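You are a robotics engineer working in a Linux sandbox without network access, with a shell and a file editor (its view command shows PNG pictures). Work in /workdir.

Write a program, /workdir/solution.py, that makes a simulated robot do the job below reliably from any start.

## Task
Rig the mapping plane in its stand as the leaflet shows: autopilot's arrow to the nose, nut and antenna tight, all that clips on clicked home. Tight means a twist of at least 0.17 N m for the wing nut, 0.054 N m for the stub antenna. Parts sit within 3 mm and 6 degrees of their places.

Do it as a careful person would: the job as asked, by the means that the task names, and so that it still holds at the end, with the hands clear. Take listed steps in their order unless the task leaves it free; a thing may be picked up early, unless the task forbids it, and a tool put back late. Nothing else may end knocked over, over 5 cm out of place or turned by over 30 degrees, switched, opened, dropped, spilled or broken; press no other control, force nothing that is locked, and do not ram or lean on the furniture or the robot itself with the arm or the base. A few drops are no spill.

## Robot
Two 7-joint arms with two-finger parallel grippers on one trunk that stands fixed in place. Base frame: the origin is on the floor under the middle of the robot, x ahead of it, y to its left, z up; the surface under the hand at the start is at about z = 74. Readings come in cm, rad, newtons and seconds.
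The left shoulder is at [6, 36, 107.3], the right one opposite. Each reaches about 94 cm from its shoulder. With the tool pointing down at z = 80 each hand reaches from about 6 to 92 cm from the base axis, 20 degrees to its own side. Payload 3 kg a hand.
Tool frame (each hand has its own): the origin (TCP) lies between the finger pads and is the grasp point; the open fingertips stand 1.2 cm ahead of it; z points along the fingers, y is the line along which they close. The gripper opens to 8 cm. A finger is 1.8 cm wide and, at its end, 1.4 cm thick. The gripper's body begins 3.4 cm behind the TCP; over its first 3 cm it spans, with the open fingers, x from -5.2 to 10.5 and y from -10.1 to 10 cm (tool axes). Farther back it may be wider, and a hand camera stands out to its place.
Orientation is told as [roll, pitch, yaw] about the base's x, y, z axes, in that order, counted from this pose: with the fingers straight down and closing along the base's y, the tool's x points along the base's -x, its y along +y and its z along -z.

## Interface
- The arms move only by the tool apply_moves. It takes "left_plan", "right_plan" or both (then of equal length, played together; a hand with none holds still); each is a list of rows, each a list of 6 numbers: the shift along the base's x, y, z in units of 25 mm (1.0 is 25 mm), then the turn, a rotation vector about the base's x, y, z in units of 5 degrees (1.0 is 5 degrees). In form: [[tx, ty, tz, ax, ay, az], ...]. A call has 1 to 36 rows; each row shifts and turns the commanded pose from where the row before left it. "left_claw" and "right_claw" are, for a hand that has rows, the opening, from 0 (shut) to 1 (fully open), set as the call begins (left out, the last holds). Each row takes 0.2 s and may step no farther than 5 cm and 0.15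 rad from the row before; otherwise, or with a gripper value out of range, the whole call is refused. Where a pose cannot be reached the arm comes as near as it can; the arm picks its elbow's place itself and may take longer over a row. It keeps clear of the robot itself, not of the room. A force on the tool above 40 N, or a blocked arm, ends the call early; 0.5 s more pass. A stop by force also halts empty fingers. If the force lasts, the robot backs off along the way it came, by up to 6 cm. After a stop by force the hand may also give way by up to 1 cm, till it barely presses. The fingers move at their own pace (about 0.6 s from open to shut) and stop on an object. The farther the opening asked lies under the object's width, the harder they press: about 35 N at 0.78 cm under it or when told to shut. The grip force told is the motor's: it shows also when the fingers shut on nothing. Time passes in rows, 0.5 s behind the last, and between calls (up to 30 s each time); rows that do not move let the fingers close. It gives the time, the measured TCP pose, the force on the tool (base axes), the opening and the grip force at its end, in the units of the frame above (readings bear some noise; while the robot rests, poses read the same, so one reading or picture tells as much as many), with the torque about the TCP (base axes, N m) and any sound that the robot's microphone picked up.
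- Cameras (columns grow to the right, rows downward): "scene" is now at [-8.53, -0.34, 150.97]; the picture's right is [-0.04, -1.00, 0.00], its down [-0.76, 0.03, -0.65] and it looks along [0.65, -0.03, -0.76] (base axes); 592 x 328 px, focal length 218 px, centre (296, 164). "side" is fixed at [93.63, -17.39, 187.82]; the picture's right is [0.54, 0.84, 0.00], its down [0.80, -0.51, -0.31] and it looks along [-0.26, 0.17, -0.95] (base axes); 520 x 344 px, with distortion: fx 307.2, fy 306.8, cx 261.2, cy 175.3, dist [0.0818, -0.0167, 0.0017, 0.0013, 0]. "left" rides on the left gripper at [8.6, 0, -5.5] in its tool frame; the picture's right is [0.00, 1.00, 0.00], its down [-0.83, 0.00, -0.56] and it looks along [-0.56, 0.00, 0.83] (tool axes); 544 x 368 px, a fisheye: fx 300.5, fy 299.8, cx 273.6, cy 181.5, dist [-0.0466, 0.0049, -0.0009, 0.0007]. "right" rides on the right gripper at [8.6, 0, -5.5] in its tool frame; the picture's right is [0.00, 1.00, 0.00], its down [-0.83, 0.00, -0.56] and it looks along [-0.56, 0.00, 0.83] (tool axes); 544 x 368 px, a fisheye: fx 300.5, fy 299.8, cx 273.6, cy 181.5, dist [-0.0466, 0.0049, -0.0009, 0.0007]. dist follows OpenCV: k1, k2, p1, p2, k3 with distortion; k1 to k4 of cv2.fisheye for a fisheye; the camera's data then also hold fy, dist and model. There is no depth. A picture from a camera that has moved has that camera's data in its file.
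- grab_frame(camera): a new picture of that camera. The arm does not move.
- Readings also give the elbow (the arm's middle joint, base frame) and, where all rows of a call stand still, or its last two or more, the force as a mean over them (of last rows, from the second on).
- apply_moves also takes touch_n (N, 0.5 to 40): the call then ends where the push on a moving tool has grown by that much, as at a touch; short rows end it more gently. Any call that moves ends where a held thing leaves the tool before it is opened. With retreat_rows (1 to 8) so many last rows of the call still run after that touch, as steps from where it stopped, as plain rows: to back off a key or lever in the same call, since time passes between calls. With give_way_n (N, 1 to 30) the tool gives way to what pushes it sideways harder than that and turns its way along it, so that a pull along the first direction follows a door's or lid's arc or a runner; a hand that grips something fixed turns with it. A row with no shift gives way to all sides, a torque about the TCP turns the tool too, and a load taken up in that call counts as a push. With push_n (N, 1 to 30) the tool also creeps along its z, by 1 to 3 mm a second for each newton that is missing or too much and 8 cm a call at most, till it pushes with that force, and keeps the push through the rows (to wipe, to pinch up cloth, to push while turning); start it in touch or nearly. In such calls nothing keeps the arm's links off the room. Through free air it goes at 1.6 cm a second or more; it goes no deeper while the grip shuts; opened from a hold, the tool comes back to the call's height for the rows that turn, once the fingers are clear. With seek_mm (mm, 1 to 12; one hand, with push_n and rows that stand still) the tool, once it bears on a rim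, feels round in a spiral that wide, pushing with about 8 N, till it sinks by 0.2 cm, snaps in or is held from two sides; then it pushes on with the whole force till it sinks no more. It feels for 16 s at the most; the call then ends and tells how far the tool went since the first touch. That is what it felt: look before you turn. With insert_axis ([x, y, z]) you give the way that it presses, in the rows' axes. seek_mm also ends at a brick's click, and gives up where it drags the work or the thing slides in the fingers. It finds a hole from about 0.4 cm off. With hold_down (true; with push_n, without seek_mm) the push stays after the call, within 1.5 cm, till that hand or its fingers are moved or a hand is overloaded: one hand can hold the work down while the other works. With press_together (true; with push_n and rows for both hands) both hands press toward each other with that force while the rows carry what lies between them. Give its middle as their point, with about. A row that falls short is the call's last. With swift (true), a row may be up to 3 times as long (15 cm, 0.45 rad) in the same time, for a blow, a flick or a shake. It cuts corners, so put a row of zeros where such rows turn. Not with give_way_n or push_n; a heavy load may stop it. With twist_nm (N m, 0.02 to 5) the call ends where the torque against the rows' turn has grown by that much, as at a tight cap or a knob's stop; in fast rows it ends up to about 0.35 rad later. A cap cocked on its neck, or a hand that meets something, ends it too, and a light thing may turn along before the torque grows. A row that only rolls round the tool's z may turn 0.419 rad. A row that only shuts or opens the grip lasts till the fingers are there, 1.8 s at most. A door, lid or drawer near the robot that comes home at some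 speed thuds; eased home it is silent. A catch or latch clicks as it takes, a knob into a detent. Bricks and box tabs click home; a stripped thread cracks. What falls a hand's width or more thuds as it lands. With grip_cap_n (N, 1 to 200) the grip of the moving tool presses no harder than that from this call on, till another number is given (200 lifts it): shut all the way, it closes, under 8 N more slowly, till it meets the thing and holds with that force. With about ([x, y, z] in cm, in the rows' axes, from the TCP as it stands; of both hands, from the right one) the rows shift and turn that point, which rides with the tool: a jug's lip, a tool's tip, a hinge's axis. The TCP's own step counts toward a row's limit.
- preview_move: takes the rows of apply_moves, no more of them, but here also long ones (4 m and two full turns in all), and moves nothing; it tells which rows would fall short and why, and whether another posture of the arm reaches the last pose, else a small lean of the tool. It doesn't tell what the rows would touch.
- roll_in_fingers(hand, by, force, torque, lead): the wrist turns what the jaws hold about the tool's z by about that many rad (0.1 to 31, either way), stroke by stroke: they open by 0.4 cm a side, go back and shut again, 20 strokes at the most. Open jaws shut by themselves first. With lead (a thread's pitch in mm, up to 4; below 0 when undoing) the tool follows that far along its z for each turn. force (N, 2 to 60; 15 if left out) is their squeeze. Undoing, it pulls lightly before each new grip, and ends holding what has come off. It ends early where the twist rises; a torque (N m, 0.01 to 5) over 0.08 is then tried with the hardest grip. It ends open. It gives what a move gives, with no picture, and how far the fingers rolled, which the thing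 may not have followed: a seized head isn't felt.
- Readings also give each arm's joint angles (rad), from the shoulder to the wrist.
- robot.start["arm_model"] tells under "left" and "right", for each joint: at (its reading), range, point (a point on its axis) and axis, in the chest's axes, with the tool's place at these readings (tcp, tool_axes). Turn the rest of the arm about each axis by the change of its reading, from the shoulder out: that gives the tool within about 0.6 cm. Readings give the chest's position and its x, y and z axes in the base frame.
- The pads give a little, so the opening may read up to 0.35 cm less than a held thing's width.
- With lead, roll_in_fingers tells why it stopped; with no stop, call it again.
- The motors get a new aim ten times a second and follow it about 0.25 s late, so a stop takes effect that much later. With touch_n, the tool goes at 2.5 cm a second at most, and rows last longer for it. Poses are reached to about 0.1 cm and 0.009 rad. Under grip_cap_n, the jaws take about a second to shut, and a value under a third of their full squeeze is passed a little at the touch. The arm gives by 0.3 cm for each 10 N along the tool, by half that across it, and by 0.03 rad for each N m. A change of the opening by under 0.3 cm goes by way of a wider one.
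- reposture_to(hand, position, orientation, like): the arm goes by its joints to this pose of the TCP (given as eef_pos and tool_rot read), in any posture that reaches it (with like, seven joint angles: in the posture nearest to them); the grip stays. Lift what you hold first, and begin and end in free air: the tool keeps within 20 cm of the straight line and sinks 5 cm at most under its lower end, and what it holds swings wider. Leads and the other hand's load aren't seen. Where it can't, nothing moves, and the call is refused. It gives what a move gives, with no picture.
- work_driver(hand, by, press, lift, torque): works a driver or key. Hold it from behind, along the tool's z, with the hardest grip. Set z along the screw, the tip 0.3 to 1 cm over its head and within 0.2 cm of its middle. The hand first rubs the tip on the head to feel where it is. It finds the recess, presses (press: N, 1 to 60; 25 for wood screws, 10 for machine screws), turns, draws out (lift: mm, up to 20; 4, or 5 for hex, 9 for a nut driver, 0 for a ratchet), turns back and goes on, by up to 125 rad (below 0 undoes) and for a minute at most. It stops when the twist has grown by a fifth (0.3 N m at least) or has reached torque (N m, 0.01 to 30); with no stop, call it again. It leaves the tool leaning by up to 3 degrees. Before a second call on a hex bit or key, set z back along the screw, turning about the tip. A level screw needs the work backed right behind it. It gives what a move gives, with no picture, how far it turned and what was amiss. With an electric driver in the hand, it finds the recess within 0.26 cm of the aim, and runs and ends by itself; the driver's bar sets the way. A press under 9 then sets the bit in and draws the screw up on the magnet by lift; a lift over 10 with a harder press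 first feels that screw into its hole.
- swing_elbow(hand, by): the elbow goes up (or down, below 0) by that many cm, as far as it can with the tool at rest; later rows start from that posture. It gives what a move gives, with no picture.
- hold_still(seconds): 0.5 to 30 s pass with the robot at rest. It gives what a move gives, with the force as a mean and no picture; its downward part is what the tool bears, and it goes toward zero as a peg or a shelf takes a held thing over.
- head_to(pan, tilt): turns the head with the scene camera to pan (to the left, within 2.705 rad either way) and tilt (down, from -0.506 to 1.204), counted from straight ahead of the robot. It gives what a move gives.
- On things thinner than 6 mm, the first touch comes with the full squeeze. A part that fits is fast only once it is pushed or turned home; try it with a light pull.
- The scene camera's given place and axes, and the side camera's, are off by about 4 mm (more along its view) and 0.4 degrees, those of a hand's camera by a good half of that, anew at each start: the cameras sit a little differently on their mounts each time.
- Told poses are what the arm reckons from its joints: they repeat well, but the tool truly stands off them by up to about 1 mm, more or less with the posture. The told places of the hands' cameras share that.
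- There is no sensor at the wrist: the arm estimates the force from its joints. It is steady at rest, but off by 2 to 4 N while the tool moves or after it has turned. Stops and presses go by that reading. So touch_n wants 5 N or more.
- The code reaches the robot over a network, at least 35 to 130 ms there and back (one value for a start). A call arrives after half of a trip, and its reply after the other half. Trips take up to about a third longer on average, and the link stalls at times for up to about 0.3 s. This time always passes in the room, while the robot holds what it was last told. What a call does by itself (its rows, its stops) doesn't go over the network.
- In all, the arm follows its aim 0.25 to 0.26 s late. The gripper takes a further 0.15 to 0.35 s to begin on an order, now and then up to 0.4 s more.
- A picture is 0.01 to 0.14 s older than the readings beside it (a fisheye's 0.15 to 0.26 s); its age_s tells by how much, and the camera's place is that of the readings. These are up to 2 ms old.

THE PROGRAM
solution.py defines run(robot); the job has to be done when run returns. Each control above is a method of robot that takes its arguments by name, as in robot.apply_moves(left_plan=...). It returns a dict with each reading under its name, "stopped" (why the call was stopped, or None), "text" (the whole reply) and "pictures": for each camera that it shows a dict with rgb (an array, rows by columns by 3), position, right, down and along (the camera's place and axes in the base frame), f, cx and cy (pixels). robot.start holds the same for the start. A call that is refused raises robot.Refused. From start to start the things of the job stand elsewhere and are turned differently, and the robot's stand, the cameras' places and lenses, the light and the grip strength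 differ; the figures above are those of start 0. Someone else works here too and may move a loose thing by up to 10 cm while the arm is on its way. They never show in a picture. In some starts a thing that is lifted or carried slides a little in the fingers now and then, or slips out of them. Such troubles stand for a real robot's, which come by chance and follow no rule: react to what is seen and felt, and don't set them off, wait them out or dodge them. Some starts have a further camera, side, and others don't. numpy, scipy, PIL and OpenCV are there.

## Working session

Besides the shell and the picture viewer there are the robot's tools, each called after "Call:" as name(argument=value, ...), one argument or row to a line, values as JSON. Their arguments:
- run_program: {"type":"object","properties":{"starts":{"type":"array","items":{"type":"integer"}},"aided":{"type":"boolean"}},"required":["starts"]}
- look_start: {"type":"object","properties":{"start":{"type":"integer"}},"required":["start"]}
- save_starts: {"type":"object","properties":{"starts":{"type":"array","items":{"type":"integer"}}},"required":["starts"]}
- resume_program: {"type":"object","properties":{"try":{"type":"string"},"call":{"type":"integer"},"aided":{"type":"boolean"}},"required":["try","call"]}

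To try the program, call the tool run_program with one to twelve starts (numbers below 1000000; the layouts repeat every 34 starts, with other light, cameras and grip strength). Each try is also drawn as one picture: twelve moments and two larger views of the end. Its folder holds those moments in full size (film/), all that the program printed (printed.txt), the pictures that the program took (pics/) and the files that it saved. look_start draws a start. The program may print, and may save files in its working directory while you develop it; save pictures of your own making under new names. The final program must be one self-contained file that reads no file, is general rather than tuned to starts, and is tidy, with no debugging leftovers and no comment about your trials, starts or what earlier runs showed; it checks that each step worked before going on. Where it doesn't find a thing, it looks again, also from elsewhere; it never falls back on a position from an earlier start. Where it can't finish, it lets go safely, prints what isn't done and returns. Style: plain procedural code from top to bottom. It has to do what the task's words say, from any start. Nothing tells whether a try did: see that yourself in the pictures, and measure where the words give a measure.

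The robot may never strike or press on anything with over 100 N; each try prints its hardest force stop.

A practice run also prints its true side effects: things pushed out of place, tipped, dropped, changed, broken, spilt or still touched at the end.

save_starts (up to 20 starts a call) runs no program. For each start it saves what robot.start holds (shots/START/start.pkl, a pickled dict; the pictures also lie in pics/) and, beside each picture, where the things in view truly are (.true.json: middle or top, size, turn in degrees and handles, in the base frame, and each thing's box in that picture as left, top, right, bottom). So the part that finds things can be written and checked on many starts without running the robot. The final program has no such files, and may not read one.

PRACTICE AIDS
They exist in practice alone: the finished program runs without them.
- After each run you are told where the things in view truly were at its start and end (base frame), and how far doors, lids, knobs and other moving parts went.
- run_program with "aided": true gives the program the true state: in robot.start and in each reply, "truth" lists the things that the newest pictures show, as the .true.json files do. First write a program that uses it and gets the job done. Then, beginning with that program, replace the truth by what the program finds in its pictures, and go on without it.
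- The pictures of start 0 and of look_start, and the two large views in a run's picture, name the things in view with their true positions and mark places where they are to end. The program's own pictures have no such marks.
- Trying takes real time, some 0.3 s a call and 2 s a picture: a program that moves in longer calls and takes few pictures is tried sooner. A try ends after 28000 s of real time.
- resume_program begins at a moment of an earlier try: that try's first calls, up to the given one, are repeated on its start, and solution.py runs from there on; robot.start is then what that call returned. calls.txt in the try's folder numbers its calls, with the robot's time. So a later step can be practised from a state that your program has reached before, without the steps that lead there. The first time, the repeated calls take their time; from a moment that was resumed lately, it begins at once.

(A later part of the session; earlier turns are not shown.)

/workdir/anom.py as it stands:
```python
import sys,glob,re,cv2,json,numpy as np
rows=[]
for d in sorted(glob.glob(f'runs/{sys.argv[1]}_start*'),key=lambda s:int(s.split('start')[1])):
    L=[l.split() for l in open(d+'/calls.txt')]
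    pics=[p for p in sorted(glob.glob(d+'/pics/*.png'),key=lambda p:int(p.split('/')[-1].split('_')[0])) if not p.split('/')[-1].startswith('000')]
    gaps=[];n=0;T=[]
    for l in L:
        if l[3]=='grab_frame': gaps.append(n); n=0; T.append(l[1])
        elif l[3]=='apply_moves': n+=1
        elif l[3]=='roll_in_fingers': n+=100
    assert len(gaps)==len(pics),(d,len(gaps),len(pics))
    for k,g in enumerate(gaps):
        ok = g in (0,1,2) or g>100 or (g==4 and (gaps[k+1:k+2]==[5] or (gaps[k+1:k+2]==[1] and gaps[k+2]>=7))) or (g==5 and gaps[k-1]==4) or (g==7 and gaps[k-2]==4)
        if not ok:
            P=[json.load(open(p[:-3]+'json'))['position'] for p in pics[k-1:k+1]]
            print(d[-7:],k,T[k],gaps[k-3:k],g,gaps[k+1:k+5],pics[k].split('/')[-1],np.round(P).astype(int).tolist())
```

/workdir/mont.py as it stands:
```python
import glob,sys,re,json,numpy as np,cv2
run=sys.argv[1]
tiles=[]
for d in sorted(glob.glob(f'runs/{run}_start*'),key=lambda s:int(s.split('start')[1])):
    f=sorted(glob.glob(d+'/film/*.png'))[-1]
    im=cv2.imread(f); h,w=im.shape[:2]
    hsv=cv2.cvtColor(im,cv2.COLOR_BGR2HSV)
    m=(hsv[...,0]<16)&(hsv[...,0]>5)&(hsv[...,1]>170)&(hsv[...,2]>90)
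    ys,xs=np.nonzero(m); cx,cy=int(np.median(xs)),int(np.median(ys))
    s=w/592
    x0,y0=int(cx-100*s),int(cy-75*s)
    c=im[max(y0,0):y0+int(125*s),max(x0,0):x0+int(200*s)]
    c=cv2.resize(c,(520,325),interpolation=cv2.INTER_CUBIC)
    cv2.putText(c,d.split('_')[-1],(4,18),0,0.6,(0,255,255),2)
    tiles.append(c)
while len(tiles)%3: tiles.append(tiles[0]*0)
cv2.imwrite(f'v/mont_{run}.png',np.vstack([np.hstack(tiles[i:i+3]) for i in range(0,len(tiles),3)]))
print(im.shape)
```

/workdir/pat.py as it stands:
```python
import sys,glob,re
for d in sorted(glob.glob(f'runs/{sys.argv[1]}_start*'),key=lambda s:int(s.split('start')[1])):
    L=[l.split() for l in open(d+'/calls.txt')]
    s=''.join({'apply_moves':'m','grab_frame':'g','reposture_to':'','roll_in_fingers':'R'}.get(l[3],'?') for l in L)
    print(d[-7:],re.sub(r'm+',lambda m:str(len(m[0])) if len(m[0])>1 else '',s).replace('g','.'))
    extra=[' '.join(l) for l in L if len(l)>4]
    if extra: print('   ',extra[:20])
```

```bash
cd /workdir && cmp solution.py final_038.py && echo same && wc solution.py && grep -nE "open\(|np\.load|pickle|truth|DEBUG|imwrite|\.save\(" solution.py | head; ls
```

```text
same
  2295  13831 111896 solution.py
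1119:def still_open(costs):
1134:        for some in still_open(costs):
1138:    for some in still_open(costs):
anom.py
ba.py
ba2.py
br.sh
build.py
cam.py
col.py
col2.py
crop.py
d1.py
d2.py
d3.py
d4.py
dbg1.py
dbg2.py
dbg3.py
dbg4.py
dbg5.py
dbg6.py
dev.py
devtail.py
dims.py
drops.py
drops2.py
e1.py
e2.py
e3.py
e4.py
e5.py
e6.py
e7.py
e8.py
e9.py
ed.py
ex
ex.py
exp1.py
exp2.py
exp3.py
exp4.py
exp5.py
exp6.py
exp7.py
exp8.py
faces.pkl
final_030.py
final_034.py
final_036.py
final_038.py
fl.py
flip153.pkl
he0.pkl
leaf.py
lf.py
lf2.py
lf3.py
lf4.py
lt1.py
lt2.py
m.pkl
m0.pkl
meas.py
mk.py
mkworld.py
mont.py
near.py
o107.txt
o131.txt
o66.txt
ov.py
pat.py
pics
runs
sh.py
sheet.py
shots
sim.py
simA.txt
simA0.txt
simB.txt
simB0.txt
sm.py
solution.py
sq.py
src
src_bak1
src_bak2
src_bak3
src_bak4
src_bak5
src_bak6
src_bak7
src_bak8
st.sh
start0
t1.py
t10.py
t11.py
t12.py
t13.py
t14.py
t15.py
t16.py
t2.py
t20.py
t21.py
t3.py
t30.py
t31.py
t32.py
t33.py
t4.py
t5.py
t6.py
t7.py
t7a.log
t8.py
t9.py
t_right.py
tc.py
tc2.py
tc3.py
tc4.py
tr.py
up.py
v
w0.pkl
worlds.pkl
wy.py
wy2.py
wy3.py
```

Call:
run_program(
  starts=[115,116,151,118,121,123,124,127,128,100,101,130],
)

```text
start 115: the program ran to its end; ended at 1036 s after 477 calls; force stops 0; side effects: none; picture: runs/039_start115/film.png
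truly, at the start (base frame, cm): plane battery middle [40.5, 15.6, 75.7], turned 110.0 degrees; mapping camera middle [65.1, 23.0, 75.7], turned -109.0 degrees; autopilot middle [40.8, 33.2, 75.6], turned -13.0 degrees; red-banded wing middle [60.9, -48.8, 76.1], turned 83.0 degrees; wing servo middle [45.7, 21.7, 75.4], turned 161.0 degrees; green-banded wing middle [67.9, 46.2, 76.2], turned -70.0 degrees; wing servo middle [43.1, 46.6, 75.4], turned -169.0 degrees; wing clamp middle [54.8, 11.8, 74.4], turned -173.0 degrees; tailplane middle [80.1, -28.4, 74.4], turned -87.0 degrees; bay hatch middle [78.6, 12.6, 75.6], turned -2.0 degrees; gps puck middle [69.6, 13.8, 74.7], turned -25.0 degrees; wing nut middle [84.7, 27.1, 74.7], turned -102.0 degrees; tail fin middle [70.3, -27.6, 78.1], turned 45.0 degrees; stub antenna middle [55.7, -7.9, 77.0], turned -55.0 degrees; motor pod middle [43.4, -16.5, 75.7], turned 142.0 degrees; motor pod middle [41.3, -30.4, 75.7], turned 180.0 degrees
truly, at the end (base frame, cm): plane battery middle [44.7, 0.0, 80.1], turned 90.0 degrees; autopilot middle [53.1, 0.0, 80.0], turned -90.0 degrees; red-banded wing middle [60.4, -14.2, 83.7], turned -90.0 degrees; wing servo middle [59.8, -16.5, 85.3], turned 90.0 degrees; green-banded wing middle [60.6, 14.3, 83.7], turned -91.0 degrees; wing servo middle [60.0, 16.5, 85.3], turned 89.0 degrees; wing clamp middle [60.4, 0.0, 84.2], turned 90.0 degrees; tailplane middle [76.5, -0.1, 82.4], turned -90.0 degrees; bay hatch middle [48.5, 0.0, 81.9], turned -90.0 degrees; gps puck middle [48.5, 0.0, 83.4], turned -77.0 degrees; wing nut middle [60.5, 0.0, 85.3], turned -143.0 degrees; tail fin middle [76.7, -0.1, 86.9], turned -90.0 degrees; stub antenna middle [68.3, 0.0, 85.8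], turned -40.0 degrees; motor pod middle [58.2, 9.2, 85.6], turned -91.0 degrees; motor pod middle [58.1, -9.2, 85.6], turned -91.0 degrees; winglet middle [60.2, -26.6, 86.7], turned -90.0 degrees
The plane is rigged.

start 116: the program ran to its end; ended at 1166 s after 547 calls; force stops 0; side effects: none; picture: runs/039_start116/film.png
truly, at the start (base frame, cm): plane battery middle [49.5, -15.2, 75.7], turned -127.0 degrees; mapping camera middle [49.9, 18.4, 75.7], turned 91.0 degrees; autopilot middle [42.7, 5.0, 75.6], turned 103.0 degrees; red-banded wing middle [44.0, -48.0, 76.1], turned -7.0 degrees; wing servo middle [74.3, 4.5, 75.4], turned -134.0 degrees; green-banded wing middle [43.1, 35.8, 76.1], turned 34.0 degrees; wing servo middle [64.5, 26.7, 75.4], turned -29.0 degrees; wing clamp middle [86.0, 21.6, 74.4], turned -60.0 degrees; tailplane middle [74.1, -28.2, 74.4], turned -85.0 degrees; bay hatch middle [66.1, 15.1, 75.6], turned -177.0 degrees; gps puck middle [42.9, 13.4, 74.7], turned -17.0 degrees; wing nut middle [76.4, 9.1, 74.7], turned 1.0 degrees; tail fin middle [70.9, -14.0, 78.1], turned -83.0 degrees; stub antenna middle [65.4, -12.3, 77.0], turned 80.0 degrees; motor pod middle [50.1, -29.9, 75.7], turned -7.0 degrees; motor pod middle [35.1, -20.1, 75.7], turned 150.0 degrees
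truly, at the end (base frame, cm): plane battery middle [39.9, -4.9, 80.1], turned -90.0 degrees; autopilot middle [48.2, -5.0, 80.0], turned -90.0 degrees; red-banded wing middle [55.6, -19.2, 83.7], turned -90.0 degrees; wing servo middle [55.0, -21.5, 85.3], turned 90.0 degrees; green-banded wing middle [55.6, 9.3, 83.7], turned -90.0 degrees; wing servo middle [55.0, 11.5, 85.3], turned -90.0 degrees; wing clamp middle [55.5, -5.0, 84.2], turned -90.0 degrees; tailplane middle [71.6, -5.0, 82.4], turned -90.0 degrees; bay hatch middle [43.6, -4.9, 81.9], turned 90.0 degrees; gps puck middle [43.6, -4.9, 83.4], turned -48.0 degrees; wing nut middle [55.6, -5.0, 85.3], turned -87.0 degrees; tail fin middle [71.8, -5.0, 86.9], turned -90.0 degrees; stub antenna middle [63.4, -5.0, 85.8], turned 54.0 degrees; motor pod middle [53.2, -14.2, 85.6], turned -90.0 degrees; motor pod middle [53.2, 4.3, 85.6], turned -91.0 degrees; winglet middle [55.4, 21.6, 86.7], turned -91.0 degrees
The plane is rigged.

start 151: the program ran to its end; ended at 1401 s after 641 calls; force stops 0; side effects: none; picture: runs/039_start151/film.png
truly, at the start (base frame, cm): plane battery middle [60.7, 18.9, 75.7], turned 97.0 degrees; mapping camera middle [36.1, 34.8, 75.7], turned 143.0 degrees; autopilot middle [47.0, 18.8, 75.6], turned -43.0 degrees; red-banded wing middle [71.9, -30.7, 76.1], turned 10.0 degrees; wing servo middle [76.8, 20.3, 75.4], turned 86.0 degrees; green-banded wing middle [51.1, 59.0, 76.0], turned -11.0 degrees; wing servo middle [33.3, 44.4, 75.4], turned 55.0 degrees; wing clamp middle [75.0, 45.2, 74.4], turned 128.0 degrees; tailplane middle [89.6, -16.5, 74.4], turned 22.0 degrees; bay hatch middle [73.4, 30.7, 75.6], turned 2.0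 degrees; gps puck middle [45.8, 36.1, 74.7], turned 129.0 degrees; wing nut middle [64.1, 36.2, 74.7], turned -91.0 degrees; tail fin middle [34.9, -18.5, 78.1], turned -23.0 degrees; stub antenna middle [65.7, 2.2, 77.0], turned 12.0 degrees; motor pod middle [52.9, -2.5, 75.7], turned 55.0 degrees; motor pod middle [37.0, -7.3, 75.7], turned 87.0 degrees
truly, at the end (base frame, cm): plane battery middle [39.9, 9.9, 80.1], turned 90.0 degrees; mapping camera middle [44.7, 9.9, 80.1], turned 90.0 degrees; autopilot middle [48.3, 10.0, 80.0], turned -90.0 degrees; red-banded wing middle [55.7, -4.2, 83.7], turned -89.0 degrees; wing servo middle [55.2, -6.5, 85.3], turned 91.0 degrees; green-banded wing middle [55.4, 24.3, 83.7], turned -90.0 degrees; wing servo middle [54.8, 26.5, 85.3], turned 90.0 degrees; wing clamp middle [55.6, 10.0, 84.2], turned 91.0 degrees; tailplane middle [71.6, 10.1, 82.4], turned -90.0 degrees; bay hatch middle [43.6, 10.0, 81.9], turned -90.0 degrees; gps puck middle [43.6, 10.0, 83.4], turned 75.0 degrees; wing nut middle [55.6, 10.0, 85.3], turned -173.0 degrees; tail fin middle [71.8, 10.0, 86.9], turned -90.0 degrees; stub antenna middle [63.4, 10.0, 85.8], turned 58.0 degrees; motor pod middle [53.1, 19.2, 85.6], turned -90.0 degrees; motor pod middle [53.3, 0.8, 85.6], turned -89.0 degrees
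The plane is rigged.

start 118: the program ran to its end; ended at 1146 s after 536 calls; force stops 1, the hardest at 40 N; side effects: none; picture: runs/039_start118/film.png
truly, at the start (base frame, cm): plane battery middle [51.3, 8.6, 75.7], turned -77.0 degrees; mapping camera middle [58.3, 21.2, 75.7], turned -49.0 degrees; autopilot middle [70.7, 1.5, 75.6], turned -10.0 degrees; red-banded wing middle [57.4, -48.8, 75.9], turned 168.0 degrees; wing servo middle [52.8, 21.1, 75.4], turned -36.0 degrees; green-banded wing middle [61.8, 38.8, 76.4], turned -131.0 degrees; wing servo middle [60.1, 5.4, 75.4], turned 19.0 degrees; wing clamp middle [78.6, 2.7, 74.4], turned -97.0 degrees; tailplane middle [88.7, -32.5, 74.4], turned 161.0 degrees; bay hatch middle [75.1, 14.9, 75.6], turned -149.0 degrees; gps puck middle [45.4, 18.3, 74.7], turned 72.0 degrees; wing nut middle [85.1, 13.6, 74.8], turned -60.0 degrees; tail fin middle [83.1, -17.0, 78.1], turned 37.0 degrees; stub antenna middle [41.8, -27.6, 77.0], turned 32.0 degrees; motor pod middle [47.0, -16.6, 75.7], turned 95.0 degrees; motor pod middle [60.5, -25.1, 75.7], turned -2.0 degrees
truly, at the end (base frame, cm): plane battery middle [49.9, -4.9, 80.1], turned -91.0 degrees; mapping camera middle [54.7, -4.9, 80.1], turned -90.0 degrees; autopilot middle [58.3, -5.0, 80.0], turned -90.0 degrees; red-banded wing middle [65.5, -19.2, 83.7], turned -90.0 degrees; wing servo middle [65.1, 11.5, 85.3], turned 90.0 degrees; green-banded wing middle [65.6, 9.3, 83.7], turned -90.0 degrees; wing servo middle [64.9, -21.5, 85.3], turned -90.0 degrees; wing clamp middle [65.6, -5.0, 84.2], turned -90.0 degrees; tailplane middle [81.6, -5.1, 82.4], turned -90.0 degrees; bay hatch middle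 [53.6, -5.0, 81.9], turned -90.0 degrees; gps puck middle [53.6, -5.0, 83.4], turned 78.0 degrees; wing nut middle [65.6, -5.0, 85.3], turned -109.0 degrees; tail fin middle [81.8, -5.1, 86.9], turned -90.0 degrees; stub antenna middle [73.4, -5.0, 85.8], turned 42.0 degrees; motor pod middle [63.3, 4.2, 85.6], turned -90.0 degrees; motor pod middle [63.2, -14.2, 85.6], turned -90.0 degrees
The plane is rigged.

start 121: the program ran to its end; ended at 1624 s after 761 calls; force stops 0; side effects: none; picture: runs/039_start121/film.png
truly, at the start (base frame, cm): plane battery middle [51.2, 15.0, 75.7], turned -88.0 degrees; mapping camera middle [53.3, -4.6, 75.7], turned 128.0 degrees; autopilot middle [48.9, 26.7, 75.6], turned -108.0 degrees; red-banded wing middle [49.7, -42.3, 76.5], turned -19.0 degrees; wing servo middle [52.4, 20.3, 75.4], turned 178.0 degrees; green-banded wing middle [39.6, 50.5, 76.1], turned -91.0 degrees; wing servo middle [72.4, 24.3, 75.4], turned -126.0 degrees; wing clamp middle [67.8, 13.3, 74.4], turned 19.0 degrees; tailplane middle [71.1, -21.8, 74.4], turned 9.0 degrees; bay hatch middle [72.7, 36.4, 75.6], turned -102.0 degrees; gps puck middle [41.9, 19.4, 74.7], turned -99.0 degrees; wing nut middle [80.9, 19.2, 74.7], turned 36.0 degrees; tail fin middle [72.6, -3.7, 78.1], turned -114.0 degrees; stub antenna middle [70.4, -32.8, 77.0], turned -47.0 degrees; motor pod middle [43.2, -7.6, 75.7], turned -89.0 degrees; motor pod middle [49.0, -21.8, 75.7], turned 171.0 degrees
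truly, at the end (base frame, cm): plane battery middle [44.8, 5.1, 80.1], turned -90.0 degrees; mapping camera middle [49.6, 5.1, 80.1], turned -91.0 degrees; autopilot middle [53.2, 5.0, 80.0], turned -90.0 degrees; red-banded wing middle [60.4, -9.3, 83.7], turned -90.0 degrees; wing servo middle [59.9, -11.5, 85.3], turned -90.0 degrees; green-banded wing middle [60.6, 19.2, 83.7], turned -90.0 degrees; wing servo middle [60.0, 21.5, 85.3], turned -90.0 degrees; wing clamp middle [60.6, 5.0, 84.2], turned -90.0 degrees; tailplane middle [76.5, 5.0, 82.4], turned -90.0 degrees; bay hatch middle [48.5, 5.0, 81.9], turned -90.0 degrees; gps puck middle [48.5, 5.0, 83.4], turned -103.0 degrees; wing nut middle [60.5, 5.0, 85.3], turned -21.0 degrees; tail fin middle [76.7, 4.9, 86.9], turned -90.0 degrees; stub antenna middle [68.3, 5.0, 85.8], turned -26.0 degrees; motor pod middle [58.2, 14.2, 85.6], turned -90.0 degrees; motor pod middle [58.1, -4.2, 85.6], turned -90.0 degrees
The plane is rigged.

start 123: the program ran to its end; ended at 1267 s after 583 calls; force stops 0; side effects: none; picture: runs/039_start123/film.png
truly, at the start (base frame, cm): plane battery middle [40.9, 6.7, 75.7], turned -49.0 degrees; mapping camera middle [55.2, 8.8, 75.7], turned -65.0 degrees; autopilot middle [45.6, 20.3, 75.6], turned -39.0 degrees; red-banded wing middle [52.8, -51.0, 75.5], turned 98.0 degrees; wing servo middle [57.9, 26.7, 75.4], turned 67.0 degrees; green-banded wing middle [46.3, 37.8, 76.4], turned 88.0 degrees; wing servo middle [56.0, 43.3, 75.4], turned 29.0 degrees; wing clamp middle [89.9, 24.9, 74.4], turned -6.0 degrees; tailplane middle [81.3, -25.3, 74.4], turned -91.0 degrees; bay hatch middle [70.8, 25.3, 75.6], turned -77.0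 degrees; gps puck middle [77.7, 10.1, 74.7], turned -96.0 degrees; wing nut middle [70.1, 14.5, 74.8], turned -180.0 degrees; tail fin middle [69.4, -14.8, 78.1], turned -148.0 degrees; stub antenna middle [47.7, -27.2, 77.0], turned 120.0 degrees; motor pod middle [44.5, -17.4, 75.7], turned 161.0 degrees; motor pod middle [58.1, -24.9, 75.7], turned 95.0 degrees
truly, at the end (base frame, cm): plane battery middle [44.8, -5.0, 80.1], turned -90.0 degrees; mapping camera middle [49.6, -5.0, 80.1], turned -90.0 degrees; autopilot middle [53.2, -5.0, 80.0], turned -90.0 degrees; red-banded wing middle [60.5, -19.2, 83.7], turned -90.0 degrees; wing servo middle [59.9, -21.5, 85.3], turned 90.0 degrees; green-banded wing middle [60.3, 9.3, 83.7], turned -89.0 degrees; wing servo middle [59.7, 11.5, 85.3], turned -89.0 degrees; wing clamp middle [60.5, -5.0, 84.2], turned -90.0 degrees; tailplane middle [76.5, -5.0, 82.4], turned -90.0 degrees; bay hatch middle [48.5, -4.9, 81.9], turned -90.0 degrees; gps puck middle [48.5, -4.9, 83.4], turned -74.0 degrees; wing nut middle [60.5, -5.0, 85.3], turned 119.0 degrees; tail fin middle [76.7, -5.0, 86.9], turned -90.0 degrees; stub antenna middle [68.3, -5.0, 85.8], turned 165.0 degrees; motor pod middle [58.1, -14.2, 85.6], turned -90.0 degrees; motor pod middle [58.0, 4.2, 85.6], turned -89.0 degrees
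The plane is rigged.

start 124: the program ran to its end; ended at 1103 s after 514 calls; force stops 0; side effects: none; picture: runs/039_start124/film.png
truly, at the start (base frame, cm): plane battery middle [35.6, 19.0, 75.7], turned -84.0 degrees; mapping camera middle [29.8, -10.5, 75.7], turned 84.0 degrees; autopilot middle [36.9, 8.8, 75.6], turned 54.0 degrees; red-banded wing middle [45.8, -52.0, 76.0], turned -32.0 degrees; wing servo middle [42.7, 21.0, 75.4], turned 102.0 degrees; green-banded wing middle [47.5, 52.4, 75.1], turned 8.0 degrees; wing servo middle [41.5, 7.6, 75.4], turned -4.0 degrees; wing clamp middle [69.7, 14.1, 74.4], turned 30.0 degrees; tailplane middle [69.6, -34.8, 74.4], turned -86.0 degrees; bay hatch middle [71.0, 41.4, 75.6], turned 2.0 degrees; gps puck middle [61.6, 30.6, 74.7], turned -155.0 degrees; wing nut middle [85.3, 34.4, 74.7], turned -70.0 degrees; tail fin middle [82.1, -26.7, 78.1], turned 115.0 degrees; stub antenna middle [60.4, -9.9, 77.0], turned 24.0 degrees; motor pod middle [43.0, -13.6, 75.7], turned -65.0 degrees; motor pod middle [40.3, -27.9, 75.7], turned -83.0 degrees
truly, at the end (base frame, cm): plane battery middle [39.8, 0.0, 80.1], turned -90.0 degrees; mapping camera middle [44.6, 0.1, 80.1], turned 90.0 degrees; autopilot middle [48.2, 0.1, 80.0], turned -90.0 degrees; red-banded wing middle [55.5, -14.3, 83.7], turned -90.0 degrees; wing servo middle [55.0, 16.5, 85.3], turned 89.0 degrees; green-banded wing middle [55.6, 14.2, 83.7], turned -90.0 degrees; wing servo middle [54.9, -16.5, 85.3], turned -90.0 degrees; wing clamp middle [55.5, 0.0, 84.2], turned -90.0 degrees; tailplane middle [71.5, -0.1, 82.4], turned -90.0 degrees; bay hatch middle [43.5, 0.0, 81.9], turned -90.0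 degrees; gps puck middle [43.5, 0.0, 83.4], turned -178.0 degrees; wing nut middle [55.5, 0.0, 85.3], turned 163.0 degrees; tail fin middle [71.7, 0.0, 86.9], turned -90.0 degrees; stub antenna middle [63.3, 0.0, 85.8], turned 14.0 degrees; motor pod middle [53.2, 9.2, 85.6], turned -91.0 degrees; motor pod middle [53.2, -9.2, 85.6], turned -90.0 degrees
The plane is rigged.

start 127: the program ran to its end; ended at 1201 s after 563 calls; force stops 0; side effects: none; picture: runs/039_start127/film.png
truly, at the start (base frame, cm): plane battery middle [53.9, 9.0, 75.7], turned 103.0 degrees; mapping camera middle [66.8, 30.0, 75.7], turned -47.0 degrees; autopilot middle [43.0, 4.8, 75.6], turned -10.0 degrees; red-banded wing middle [48.9, -55.6, 76.4], turned -17.0 degrees; wing servo middle [44.9, 11.2, 75.4], turned -169.0 degrees; green-banded wing middle [45.6, 43.0, 76.4], turned -24.0 degrees; wing servo middle [53.0, 17.6, 75.4], turned 130.0 degrees; wing clamp middle [52.6, 24.1, 74.4], turned -97.0 degrees; tailplane middle [80.4, -41.4, 74.4], turned 159.0 degrees; bay hatch middle [79.7, 27.2, 75.6], turned 133.0 degrees; gps puck middle [69.2, 9.7, 74.7], turned 164.0 degrees; wing nut middle [70.1, 2.9, 74.7], turned 77.0 degrees; tail fin middle [60.2, -38.9, 78.1], turned 111.0 degrees; stub antenna middle [63.1, -31.5, 77.0], turned 17.0 degrees; motor pod middle [46.3, -16.2, 75.7], turned 159.0 degrees; motor pod middle [45.8, -33.8, 75.7], turned 36.0 degrees
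truly, at the end (base frame, cm): plane battery middle [44.8, -5.0, 80.1], turned 90.0 degrees; mapping camera middle [49.6, -5.0, 80.1], turned -90.0 degrees; autopilot middle [53.2, -5.0, 80.0], turned -90.0 degrees; red-banded wing middle [60.6, -19.2, 83.7], turned -89.0 degrees; wing servo middle [60.1, -21.5, 85.3], turned 91.0 degrees; green-banded wing middle [60.8, 9.2, 83.7], turned -91.0 degrees; wing servo middle [60.2, 11.5, 85.3], turned 89.0 degrees; wing clamp middle [60.5, -5.0, 84.2], turned -91.0 degrees; tailplane middle [76.5, -5.0, 82.4], turned -91.0 degrees; bay hatch middle [48.5, -5.0, 81.9], turned 90.0 degrees; gps puck middle [48.5, -5.0, 83.4], turned 167.0 degrees; wing nut middle [60.5, -5.0, 85.3], turned -21.0 degrees; tail fin middle [76.8, -5.1, 86.9], turned -90.0 degrees; stub antenna middle [68.3, -5.0, 85.8], turned 62.0 degrees; motor pod middle [58.3, 4.2, 85.6], turned -91.0 degrees; motor pod middle [58.2, -14.2, 85.6], turned -90.0 degrees
The plane is rigged.

start 128: the program ran to its end; ended at 1315 s after 596 calls; force stops 0; side effects: none; picture: runs/039_start128/film.png
truly, at the start (base frame, cm): plane battery middle [49.3, 5.5, 75.7], turned 57.0 degrees; mapping camera middle [37.3, 17.8, 75.7], turned 49.0 degrees; autopilot middle [54.5, 22.7, 75.6], turned -55.0 degrees; red-banded wing middle [67.8, -48.2, 76.5], turned -32.0 degrees; wing servo middle [46.9, 26.2, 75.4], turned -137.0 degrees; green-banded wing middle [43.4, 42.4, 76.4], turned 179.0 degrees; wing servo middle [68.3, 3.4, 75.4], turned -89.0 degrees; wing clamp middle [88.0, 31.1, 74.4], turned 52.0 degrees; tailplane middle [72.6, -49.7, 74.4], turned -89.0 degrees; bay hatch middle [77.4, 8.6, 75.6], turned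 21.0 degrees; gps puck middle [70.1, 30.1, 74.7], turned -104.0 degrees; wing nut middle [66.5, 7.3, 74.7], turned 67.0 degrees; tail fin middle [71.7, -14.7, 78.1], turned -104.0 degrees; stub antenna middle [49.5, -17.0, 77.0], turned 172.0 degrees; motor pod middle [39.9, -18.8, 75.7], turned -87.0 degrees; motor pod middle [42.4, -32.7, 75.7], turned -105.0 degrees
truly, at the end (base frame, cm): plane battery middle [44.8, -5.0, 80.1], turned -90.0 degrees; autopilot middle [53.2, -5.0, 80.0], turned -90.0 degrees; red-banded wing middle [60.4, -19.2, 83.7], turned -90.0 degrees; wing servo middle [59.9, 11.5, 85.3], turned -90.0 degrees; green-banded wing middle [60.5, 9.3, 83.7], turned -90.0 degrees; wing servo middle [59.9, -21.4, 85.3], turned -90.0 degrees; wing clamp middle [60.4, -5.0, 84.2], turned -90.0 degrees; tailplane middle [76.5, -5.0, 82.4], turned -90.0 degrees; bay hatch middle [48.5, -5.0, 81.9], turned -90.0 degrees; gps puck middle [48.5, -5.0, 83.4], turned -170.0 degrees; wing nut middle [60.5, -5.0, 85.3], turned -28.0 degrees; tail fin middle [76.7, -5.0, 86.9], turned -90.0 degrees; stub antenna middle [68.3, -5.0, 85.8], turned 16.0 degrees; motor pod middle [58.1, 4.2, 85.6], turned -91.0 degrees; motor pod middle [58.1, -14.1, 85.6], turned -90.0 degrees; winglet middle [60.2, -31.6, 86.7], turned -90.0 degrees
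The plane is rigged.

start 100: the program ran to its end; ended at 1129 s after 545 calls; force stops 0; side effects: none; picture: runs/039_start100/film.png
truly, at the start (base frame, cm): plane battery middle [51.5, 27.5, 75.7], turned 82.0 degrees; mapping camera middle [46.2, 36.8, 75.7], turned 114.0 degrees; autopilot middle [46.6, 17.2, 75.6], turned 91.0 degrees; red-banded wing middle [72.1, -35.2, 76.1], turned -33.0 degrees; wing servo middle [71.8, 20.7, 75.4], turned -22.0 degrees; green-banded wing middle [60.6, 53.9, 76.6], turned -175.0 degrees; wing servo middle [36.9, 35.4, 75.4], turned 156.0 degrees; wing clamp middle [80.2, 27.8, 74.4], turned -16.0 degrees; tailplane middle [79.0, -17.2, 74.4], turned 1.0 degrees; bay hatch middle [66.5, 31.8, 75.6], turned 16.0 degrees; gps puck middle [41.3, 22.5, 74.7], turned 143.0 degrees; wing nut middle [63.6, 43.3, 74.7], turned 70.0 degrees; tail fin middle [54.0, 1.5, 78.1], turned 153.0 degrees; stub antenna middle [70.8, -0.3, 77.0], turned 72.0 degrees; motor pod middle [42.6, -0.9, 75.7], turned -94.0 degrees; motor pod middle [46.3, -15.7, 75.7], turned -7.0 degrees
truly, at the end (base frame, cm): plane battery middle [44.8, 10.0, 80.1], turned 90.0 degrees; mapping camera middle [49.5, 10.0, 80.1], turned 90.0 degrees; autopilot middle [53.1, 10.0, 80.0], turned -90.0 degrees; red-banded wing middle [60.5, -4.3, 83.7], turned -90.0 degrees; wing servo middle [59.8, 26.5, 85.3], turned -90.0 degrees; green-banded wing middle [60.4, 24.2, 83.7], turned -90.0 degrees; wing servo middle [59.9, -6.5, 85.3], turned 90.0 degrees; wing clamp middle [60.4, 10.0, 84.2], turned -90.0 degrees; tailplane middle [76.5, 9.9, 82.4], turned -90.0 degrees; bay hatch middle [48.4, 10.0, 81.9], turned 90.0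 degrees; gps puck middle [48.4, 10.0, 83.4], turned 122.0 degrees; wing nut middle [60.4, 10.0, 85.3], turned -57.0 degrees; tail fin middle [76.7, 9.9, 86.9], turned -90.0 degrees; stub antenna middle [68.2, 10.0, 85.8], turned 169.0 degrees; motor pod middle [58.1, 19.2, 85.6], turned -90.0 degrees; motor pod middle [58.1, 0.8, 85.6], turned -90.0 degrees
The plane is rigged.

start 101: the program ran to its end; ended at 1061 s after 502 calls; force stops 0; side effects: none; picture: runs/039_start101/film.png
truly, at the start (base frame, cm): plane battery middle [46.4, 10.8, 75.7], turned 97.0 degrees; mapping camera middle [52.4, 35.9, 75.7], turned 89.0 degrees; autopilot middle [51.7, 18.1, 75.6], turned 15.0 degrees; red-banded wing middle [58.1, -48.7, 76.0], turned -84.0 degrees; wing servo middle [40.1, 13.8, 75.4], turned -40.0 degrees; green-banded wing middle [54.0, 52.2, 76.0], turned -171.0 degrees; wing servo middle [69.1, 27.5, 75.4], turned -116.0 degrees; wing clamp middle [88.9, 27.8, 74.4], turned -21.0 degrees; tailplane middle [79.6, -15.3, 74.4], turned -71.0 degrees; bay hatch middle [73.3, 16.3, 75.6], turned 12.0 degrees; gps puck middle [42.1, 26.0, 74.7], turned 137.0 degrees; wing nut middle [72.7, 37.7, 74.7], turned 161.0 degrees; tail fin middle [47.3, -36.4, 78.1], turned 97.0 degrees; stub antenna middle [70.2, -10.0, 77.0], turned -128.0 degrees; motor pod middle [39.6, -14.1, 75.7], turned 93.0 degrees; motor pod middle [57.4, -19.6, 75.7], turned 94.0 degrees
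truly, at the end (base frame, cm): plane battery middle [44.9, 0.0, 80.1], turned 90.0 degrees; mapping camera middle [49.7, 0.1, 80.1], turned 90.0 degrees; autopilot middle [53.3, 0.0, 80.0], turned -90.0 degrees; red-banded wing middle [60.5, -14.3, 83.7], turned -90.0 degrees; wing servo middle [59.9, -16.5, 85.3], turned -90.0 degrees; green-banded wing middle [60.6, 14.2, 83.7], turned -90.0 degrees; wing servo middle [60.0, 16.5, 85.3], turned -91.0 degrees; wing clamp middle [60.5, 0.0, 84.2], turned -90.0 degrees; tailplane middle [76.5, -0.1, 82.4], turned -90.0 degrees; bay hatch middle [48.5, 0.0, 81.9], turned -90.0 degrees; gps puck middle [48.5, 0.0, 83.4], turned 78.0 degrees; wing nut middle [60.5, 0.0, 85.3], turned 110.0 degrees; tail fin middle [76.8, -0.1, 86.9], turned -90.0 degrees; stub antenna middle [68.3, -0.1, 85.8], turned -119.0 degrees; motor pod middle [58.1, -9.2, 85.6], turned -90.0 degrees; motor pod middle [58.2, 9.2, 85.6], turned -90.0 degrees
The plane is rigged.

start 130: the program ran to its end; ended at 1183 s after 552 calls; force stops 0; side effects: none; picture: runs/039_start130/film.png
truly, at the start (base frame, cm): plane battery middle [48.2, 14.5, 75.7], turned -21.0 degrees; mapping camera middle [58.6, 23.0, 75.7], turned 64.0 degrees; autopilot middle [42.4, 26.2, 75.6], turned -157.0 degrees; red-banded wing middle [67.7, -54.6, 76.2], turned -60.0 degrees; wing servo middle [69.8, 25.1, 75.4], turned -120.0 degrees; green-banded wing middle [61.2, 39.8, 76.7], turned 160.0 degrees; wing servo middle [54.4, 1.6, 75.4], turned -105.0 degrees; wing clamp middle [76.7, 10.9, 74.4], turned -73.0 degrees; tailplane middle [84.6, -22.0, 74.4], turned 94.0 degrees; bay hatch middle [86.5, 36.0, 75.6], turned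 -107.0 degrees; gps puck middle [55.3, 7.1, 74.7], turned 56.0 degrees; wing nut middle [77.1, 24.5, 74.7], turned 112.0 degrees; tail fin middle [76.7, -14.0, 78.1], turned 97.0 degrees; stub antenna middle [74.9, -28.1, 77.0], turned 89.0 degrees; motor pod middle [53.6, -18.7, 75.7], turned -71.0 degrees; motor pod middle [46.9, -32.6, 75.7], turned -82.0 degrees
truly, at the end (base frame, cm): plane battery middle [49.9, -5.0, 80.1], turned -90.0 degrees; mapping camera middle [54.6, -5.0, 80.1], turned -90.0 degrees; autopilot middle [58.2, -5.0, 80.0], turned -90.0 degrees; red-banded wing middle [65.6, -19.3, 83.7], turned -90.0 degrees; wing servo middle [65.0, 11.5, 85.3], turned -90.0 degrees; green-banded wing middle [65.6, 9.2, 83.7], turned -90.0 degrees; wing servo middle [64.9, -21.5, 85.3], turned -90.0 degrees; wing clamp middle [65.6, -5.0, 84.2], turned -90.0 degrees; tailplane middle [81.5, -5.1, 82.4], turned -90.0 degrees; bay hatch middle [53.6, -5.0, 81.9], turned -90.0 degrees; gps puck middle [53.6, -5.0, 83.4], turned 31.0 degrees; wing nut middle [65.6, -5.0, 85.3], turned 53.0 degrees; tail fin middle [81.8, -5.1, 86.9], turned -90.0 degrees; stub antenna middle [73.4, -5.0, 85.8], turned 67.0 degrees; motor pod middle [63.3, 4.2, 85.6], turned -90.0 degrees; motor pod middle [63.2, -14.2, 85.6], turned -90.0 degrees
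The plane is rigged.
```

```bash
cd /workdir && python mont.py 039; python pat.py 039; python anom.py 039; for d in runs/039_*; do echo "== $d"; cat $d/printed.txt | cut -c1-200 | head -20; done
```

```text
(400, 640, 3)
tart100 ............2..4..7...6..7...4.5...4..7...4..7.2..4..7.2..4.5...4..7.2..4.5...4.5.2..4.5.2..4.5...4.5...4..7.2..4.5...4..7...4.5...4..3RRR4R2...4..7...4..7...4.5...4..7...4..7...4..7.2..4..7...4..7.2..4..7.2..4..3RR4R2.
tart101 ............2..4..7.2..4..7...4..7...4..7.2..4..7.2..4.5...4..7...4.5.2..4.5...4.5...4.5...4..7.2..4.5...4..7...4..3RRR4R2...4..7.2..4..7...4..7.2..4..7.2..4..7...4..7...4.5...4..7...4..7...4..3R4R2.
tart115 ............2..4..7.2..4..7...4..7.2..10.2..4..7...4..7...4.5...4..7.2..4.5...4.5.2..4.5.2..4..7.2..4..7...4..4RRR4R2...4..7.2..4..7.2..4..7.2..6..7...4..7...4..7...4..7...4..7.2..4..3RR4R2.
tart116 ............2..4.5...4..8.7.2..4..7...4.5...4..7.2..4..7.4..4..7.2..4..7.2..4.5.2..4.5...4.5...4.5...4..7.2..4.5...4..7.3..4..3RRR4R2...4..7.2..4..7.2..4..7.2..4..7...4..7...4..7...4.5...4.5...4..7...4..8...4..3RR4R2.
tart118 ............2..4..7...4..7.2..4.5.......4..7.2..4..7.2..4..7.2..4.5.2..4.5.2..4..7.2..4.5...4.5...4..7.2..4..7...4.5...4..3RRR4R2...4..7.2..4..7.2..4.5.4..4..7...4..7.2..4..7.2..4..8...4.5...4..7...4..7.2..4..3RR4R2.
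tart121 ............2..4.5.2..4.5...4..7...4.5.......4..7.2..4..7.2..4..7.2..4..7.2..4.5...4.3.7.2..4.5...4.5.2..4.5.2..4..7.2.3..................................3..............2...2................19..........4..7...4..3RRR4R2...4..7.2..4.5.3..4..7.2..4.5.2..4..7.2..4..7.2..4..7.4..4.5...4..7...4..8...4..7...4..3R4R2.
tart123 ............2..4..7...4.5...4..7...4..7.2..4..7...4..7...10...4.5...4..7...4.5.2..4.5...4.5...4.5...4..7.2..4..7...4..3RRR4R2...4..7...4.5...4..7...4..7...4..7.2..4..6.8.8.6.5.3..4..7...4..7.4..4.5...4..7...4..7.2..4..3R4R2.
tart124 ............2..4..7.2..4..7.2..4..7...4.5.2.2...2..4..7...4..7...4.5.2..4.5.2..4..7.2..4.5...4.5...4..7.2..4..7...4..3RRR4R2.2..4..7...4..7.2..4.5...4..7...4..7.2..4..7...4..7...4..7...4..7...4..3RR4R2.
tart127 ............2..4..7...3.........4..7...4..7...4..7...4..7...4.5...4.5.2..4.5.2..4..7.2..4.5...4.5...4..7.2..4..7...7.........9.........4..3RRR4R2...4..7.2..4..7.2..4..7.2..4..7...4..7...4..7...4..7...4.5...4..7...4..3RR4R2.
tart128 ............2..4.5.2..4..7...4..7...6..7.2..4.5.......4..7...4..7...4.5...5..7....2..4.5...4.5...4..7.....2...2..7.........19..........4..7...4..3RRR4R2...4..7.2..4..7.2..4..7.2..4..7...4..8...4..7...4..7...4..7.2..4.5...4..3RR4R4R2.
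tart130 ............2..4..7...4..7...4..7...10...4.5.....2..4..7...4..8...4.5...4.5...4..7.2..4.5...4.5...4.5...4.5...4..7.2..4..7...4..3RRR4R2...4..7.2..4..7.2..4..7.2..4..7.2..4..8.8.8.7.2..4..7...4..7...4..8...4..3R4R2.
tart151 ............2..4.5............2..4..7.2..4..7.2..4.5.......4..7.2..4.........4.5.......4..7...8.5.......4..7...4.5...4..7.2..9...4.5...4.5...4..7.2..4..9...4..3RRR4R4R2...4..7...4..7.2..4..7...4.5...4..7.2..4..7.2..4..7...4.5...4..7.2..4..7.2..4..3R4R2.
tart100 19 71.2 [7, 1, 1] 6 [1, 7, 1, 1] 060_left.png [[40, 34, 87], [48, 10, 98]]
tart100 21 85.5 [1, 6, 1] 7 [1, 1, 4, 5] 072_left.png [[43, 10, 93], [43, 10, 96]]
tart115 29 168.5 [7, 2, 1] 10 [2, 1, 4, 1] 118_right.png [[57, 7, 84], [52, 12, 93]]
tart115 93 771.3 [7, 2, 1] 6 [1, 7, 1, 1] 407_right.png [[41, -39, 86], [67, -9, 101]]
tart115 95 783.8 [1, 6, 1] 7 [1, 1, 4, 1] 417_right.png [[67, -9, 96], [67, -9, 100]]
tart116 20 96.4 [1, 4, 1] 8 [7, 2, 1, 4] 067_left.png [[48, -5, 91], [48, -5, 91]]
tart116 21 109.3 [4, 1, 8] 7 [2, 1, 4, 1] 077_left.png [[48, -5, 91], [48, -5, 94]]
tart116 41 256.2 [4, 1, 7] 4 [1, 4, 1, 7] 172_right.png [[52, -5, 94], [47, 6, 93]]
tart116 81 527.2 [4, 1, 7] 3 [1, 4, 1, 411] 347_left.png [[64, -5, 97], [68, 7, 93]]
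tart116 133 1032.4 [1, 4, 1] 8 [1, 1, 4, 1] 572_right.png [[64, -5, 97], [64, -5, 101]]
tart118 99 787.0 [1, 4, 5] 4 [1, 4, 1, 7] 423_right.png [[46, 31, 89], [56, 14, 94]]
tart118 118 909.1 [1, 4, 1] 8 [1, 1, 4, 5] 503_right.png [[57, -32, 96], [56, -32, 100]]
tart121 59 329.7 [5, 1, 1] 4 [3, 7, 2, 1] 236_left.png [[32, 46, 88], [57, 14, 101]]
tart121 60 333.4 [1, 1, 4] 3 [7, 2, 1, 4] 240_left.png [[57, 14, 101], [52, 14, 96]]
tart121 80 484.8 [1, 7, 2] 3 [1, 1, 1, 1] 333_left.png [[38, 34, 96], [48, 40, 101]]
tart121 114 679.3 [1, 1, 1] 3 [1, 1, 1, 1] 413_left.png [[61, 15, 94], [57, 15, 101]]
tart121 147 916.9 [1, 1, 1] 19 [1, 1, 1, 1] 515_left.png [[78, 20, 80], [78, 44, 89]]
tart121 174 1239.5 [1, 4, 5] 3 [1, 4, 1, 7] 622_right.png [[72, -24, 91], [74, -35, 94]]
tart121 198 1399.0 [4, 1, 7] 4 [1, 4, 5, 1] 727_right.png [[52, 32, 100], [68, -14, 97]]
tart121 211 1479.1 [1, 4, 1] 8 [1, 1, 4, 1] 781_right.png [[77, -5, 92], [77, -5, 95]]
tart123 43 251.6 [7, 1, 1] 10 [1, 1, 4, 5] 179_left.png [[80, 29, 82], [74, 31, 91]]
tart123 110 881.0 [7, 2, 1] 4 [1, 6, 8, 8] 468_right.png [[71, -61, 87], [66, 22, 100]]
tart123 112 897.0 [1, 4, 1] 6 [8, 8, 6, 5] 478_right.png [[69, 22, 96], [67, 21, 96]]
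tart123 113 923.3 [4, 1, 6] 8 [8, 6, 5, 3] 487_right.png [[67, 21, 96], [67, 22, 96]]
tart123 114 949.6 [1, 6, 8] 8 [6, 5, 3, 1] 497_right.png [[67, 22, 96], [67, 22, 96]]
tart123 115 964.3 [6, 8, 8] 6 [5, 3, 1, 4] 504_right.png [[67, 22, 96], [71, -59, 94]]
tart123 116 972.9 [8, 8, 6] 5 [3, 1, 4, 1] 510_right.png [[71, -59, 94], [71, -59, 91]]
tart123 117 984.0 [8, 6, 5] 3 [1, 4, 1, 7] 515_right.png [[71, -59, 91], [69, -43, 95]]
tart123 127 1053.6 [4, 1, 7] 4 [1, 4, 5, 1] 559_right.png [[69, -32, 100], [81, -22, 97]]
tart127 19 62.9 [7, 1, 1] 3 [1, 1, 1, 1] 055_left.png [[61, 25, 86], [76, 30, 101]]
tart127 83 468.5 [7, 1, 1] 7 [1, 1, 1, 1] 329_left.png [[78, 30, 83], [69, -5, 101]]
tart127 92 528.1 [1, 1, 1] 9 [1, 1, 1, 1] 360_left.png [[68, 5, 88], [82, 12, 101]]
tart128 28 127.0 [7, 1, 1] 6 [1, 7, 2, 1] 103_right.png [[60, 26, 88], [60, -5, 99]]
tart128 30 141.3 [1, 6, 1] 7 [2, 1, 4, 5] 115_right.png [[60, -5, 94], [60, -5, 97]]
tart128 55 301.7 [5, 1, 1] 5 [1, 7, 1, 1] 218_left.png [[38, 37, 88], [63, 4, 100]]
tart128 57 316.8 [1, 5, 1] 7 [1, 1, 1, 2] 229_left.png [[68, 4, 96], [68, 4, 99]]
tart128 83 481.8 [1, 2, 1] 7 [1, 1, 1, 1] 324_left.png [[80, 37, 81], [75, 2, 101]]
tart128 92 557.2 [1, 1, 1] 19 [1, 1, 1, 1] 366_left.png [[63, 7, 88], [63, 31, 98]]
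tart128 134 1009.2 [1, 4, 1] 8 [1, 1, 4, 1] 543_right.png [[52, 22, 95], [52, 22, 100]]
tart130 29 149.4 [7, 1, 1] 10 [1, 1, 4, 5] 113_right.png [[77, -19, 84], [75, -25, 93]]
tart130 47 263.6 [1, 4, 1] 8 [1, 1, 4, 5] 190_left.png [[54, 4, 92], [54, 4, 95]]
tart130 116 895.1 [1, 4, 1] 8 [8, 8, 7, 2] 492_left.png [[59, 22, 98], [58, 22, 98]]
tart130 117 920.5 [4, 1, 8] 8 [8, 7, 2, 1] 502_left.png [[58, 22, 98], [58, 22, 98]]
tart130 118 945.8 [1, 8, 8] 8 [7, 2, 1, 4] 511_left.png [[58, 22, 98], [58, 22, 98]]
tart130 119 955.4 [8, 8, 8] 7 [2, 1, 4, 1] 519_left.png [[58, 22, 98], [59, 22, 103]]
tart130 134 1052.8 [1, 4, 1] 8 [1, 1, 4, 1] 580_right.png [[90, -5, 98], [90, -5, 102]]
tart151 52 286.8 [7, 2, 1] 4 [1, 1, 1, 1] 189_left.png [[58, -4, 88], [62, -3, 101]]
tart151 74 426.5 [7, 1, 1] 8 [5, 1, 1, 1] 265_left.png [[58, -6, 86], [35, 31, 93]]
tart151 75 435.7 [1, 1, 8] 5 [1, 1, 1, 1] 272_left.png [[35, 31, 93], [35, 32, 89]]
tart151 96 582.0 [7, 2, 1] 9 [1, 1, 4, 5] 356_right.png [[79, -22, 80], [76, -21, 90]]
tart151 114 704.8 [1, 4, 1] 9 [1, 1, 4, 1] 433_left.png [[47, 10, 95], [47, 10, 98]]
== runs/039_start100
The plane is rigged.
== runs/039_start101
The plane is rigged.
== runs/039_start115
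The plane is rigged.
== runs/039_start116
The plane is rigged.
== runs/039_start118
The plane is rigged.
== runs/039_start121
The plane is rigged.
== runs/039_start123
The plane is rigged.
== runs/039_start124
The plane is rigged.
== runs/039_start127
The plane is rigged.
== runs/039_start128
The plane is rigged.
== runs/039_start130
The plane is rigged.
== runs/039_start151
The plane is rigged.
```

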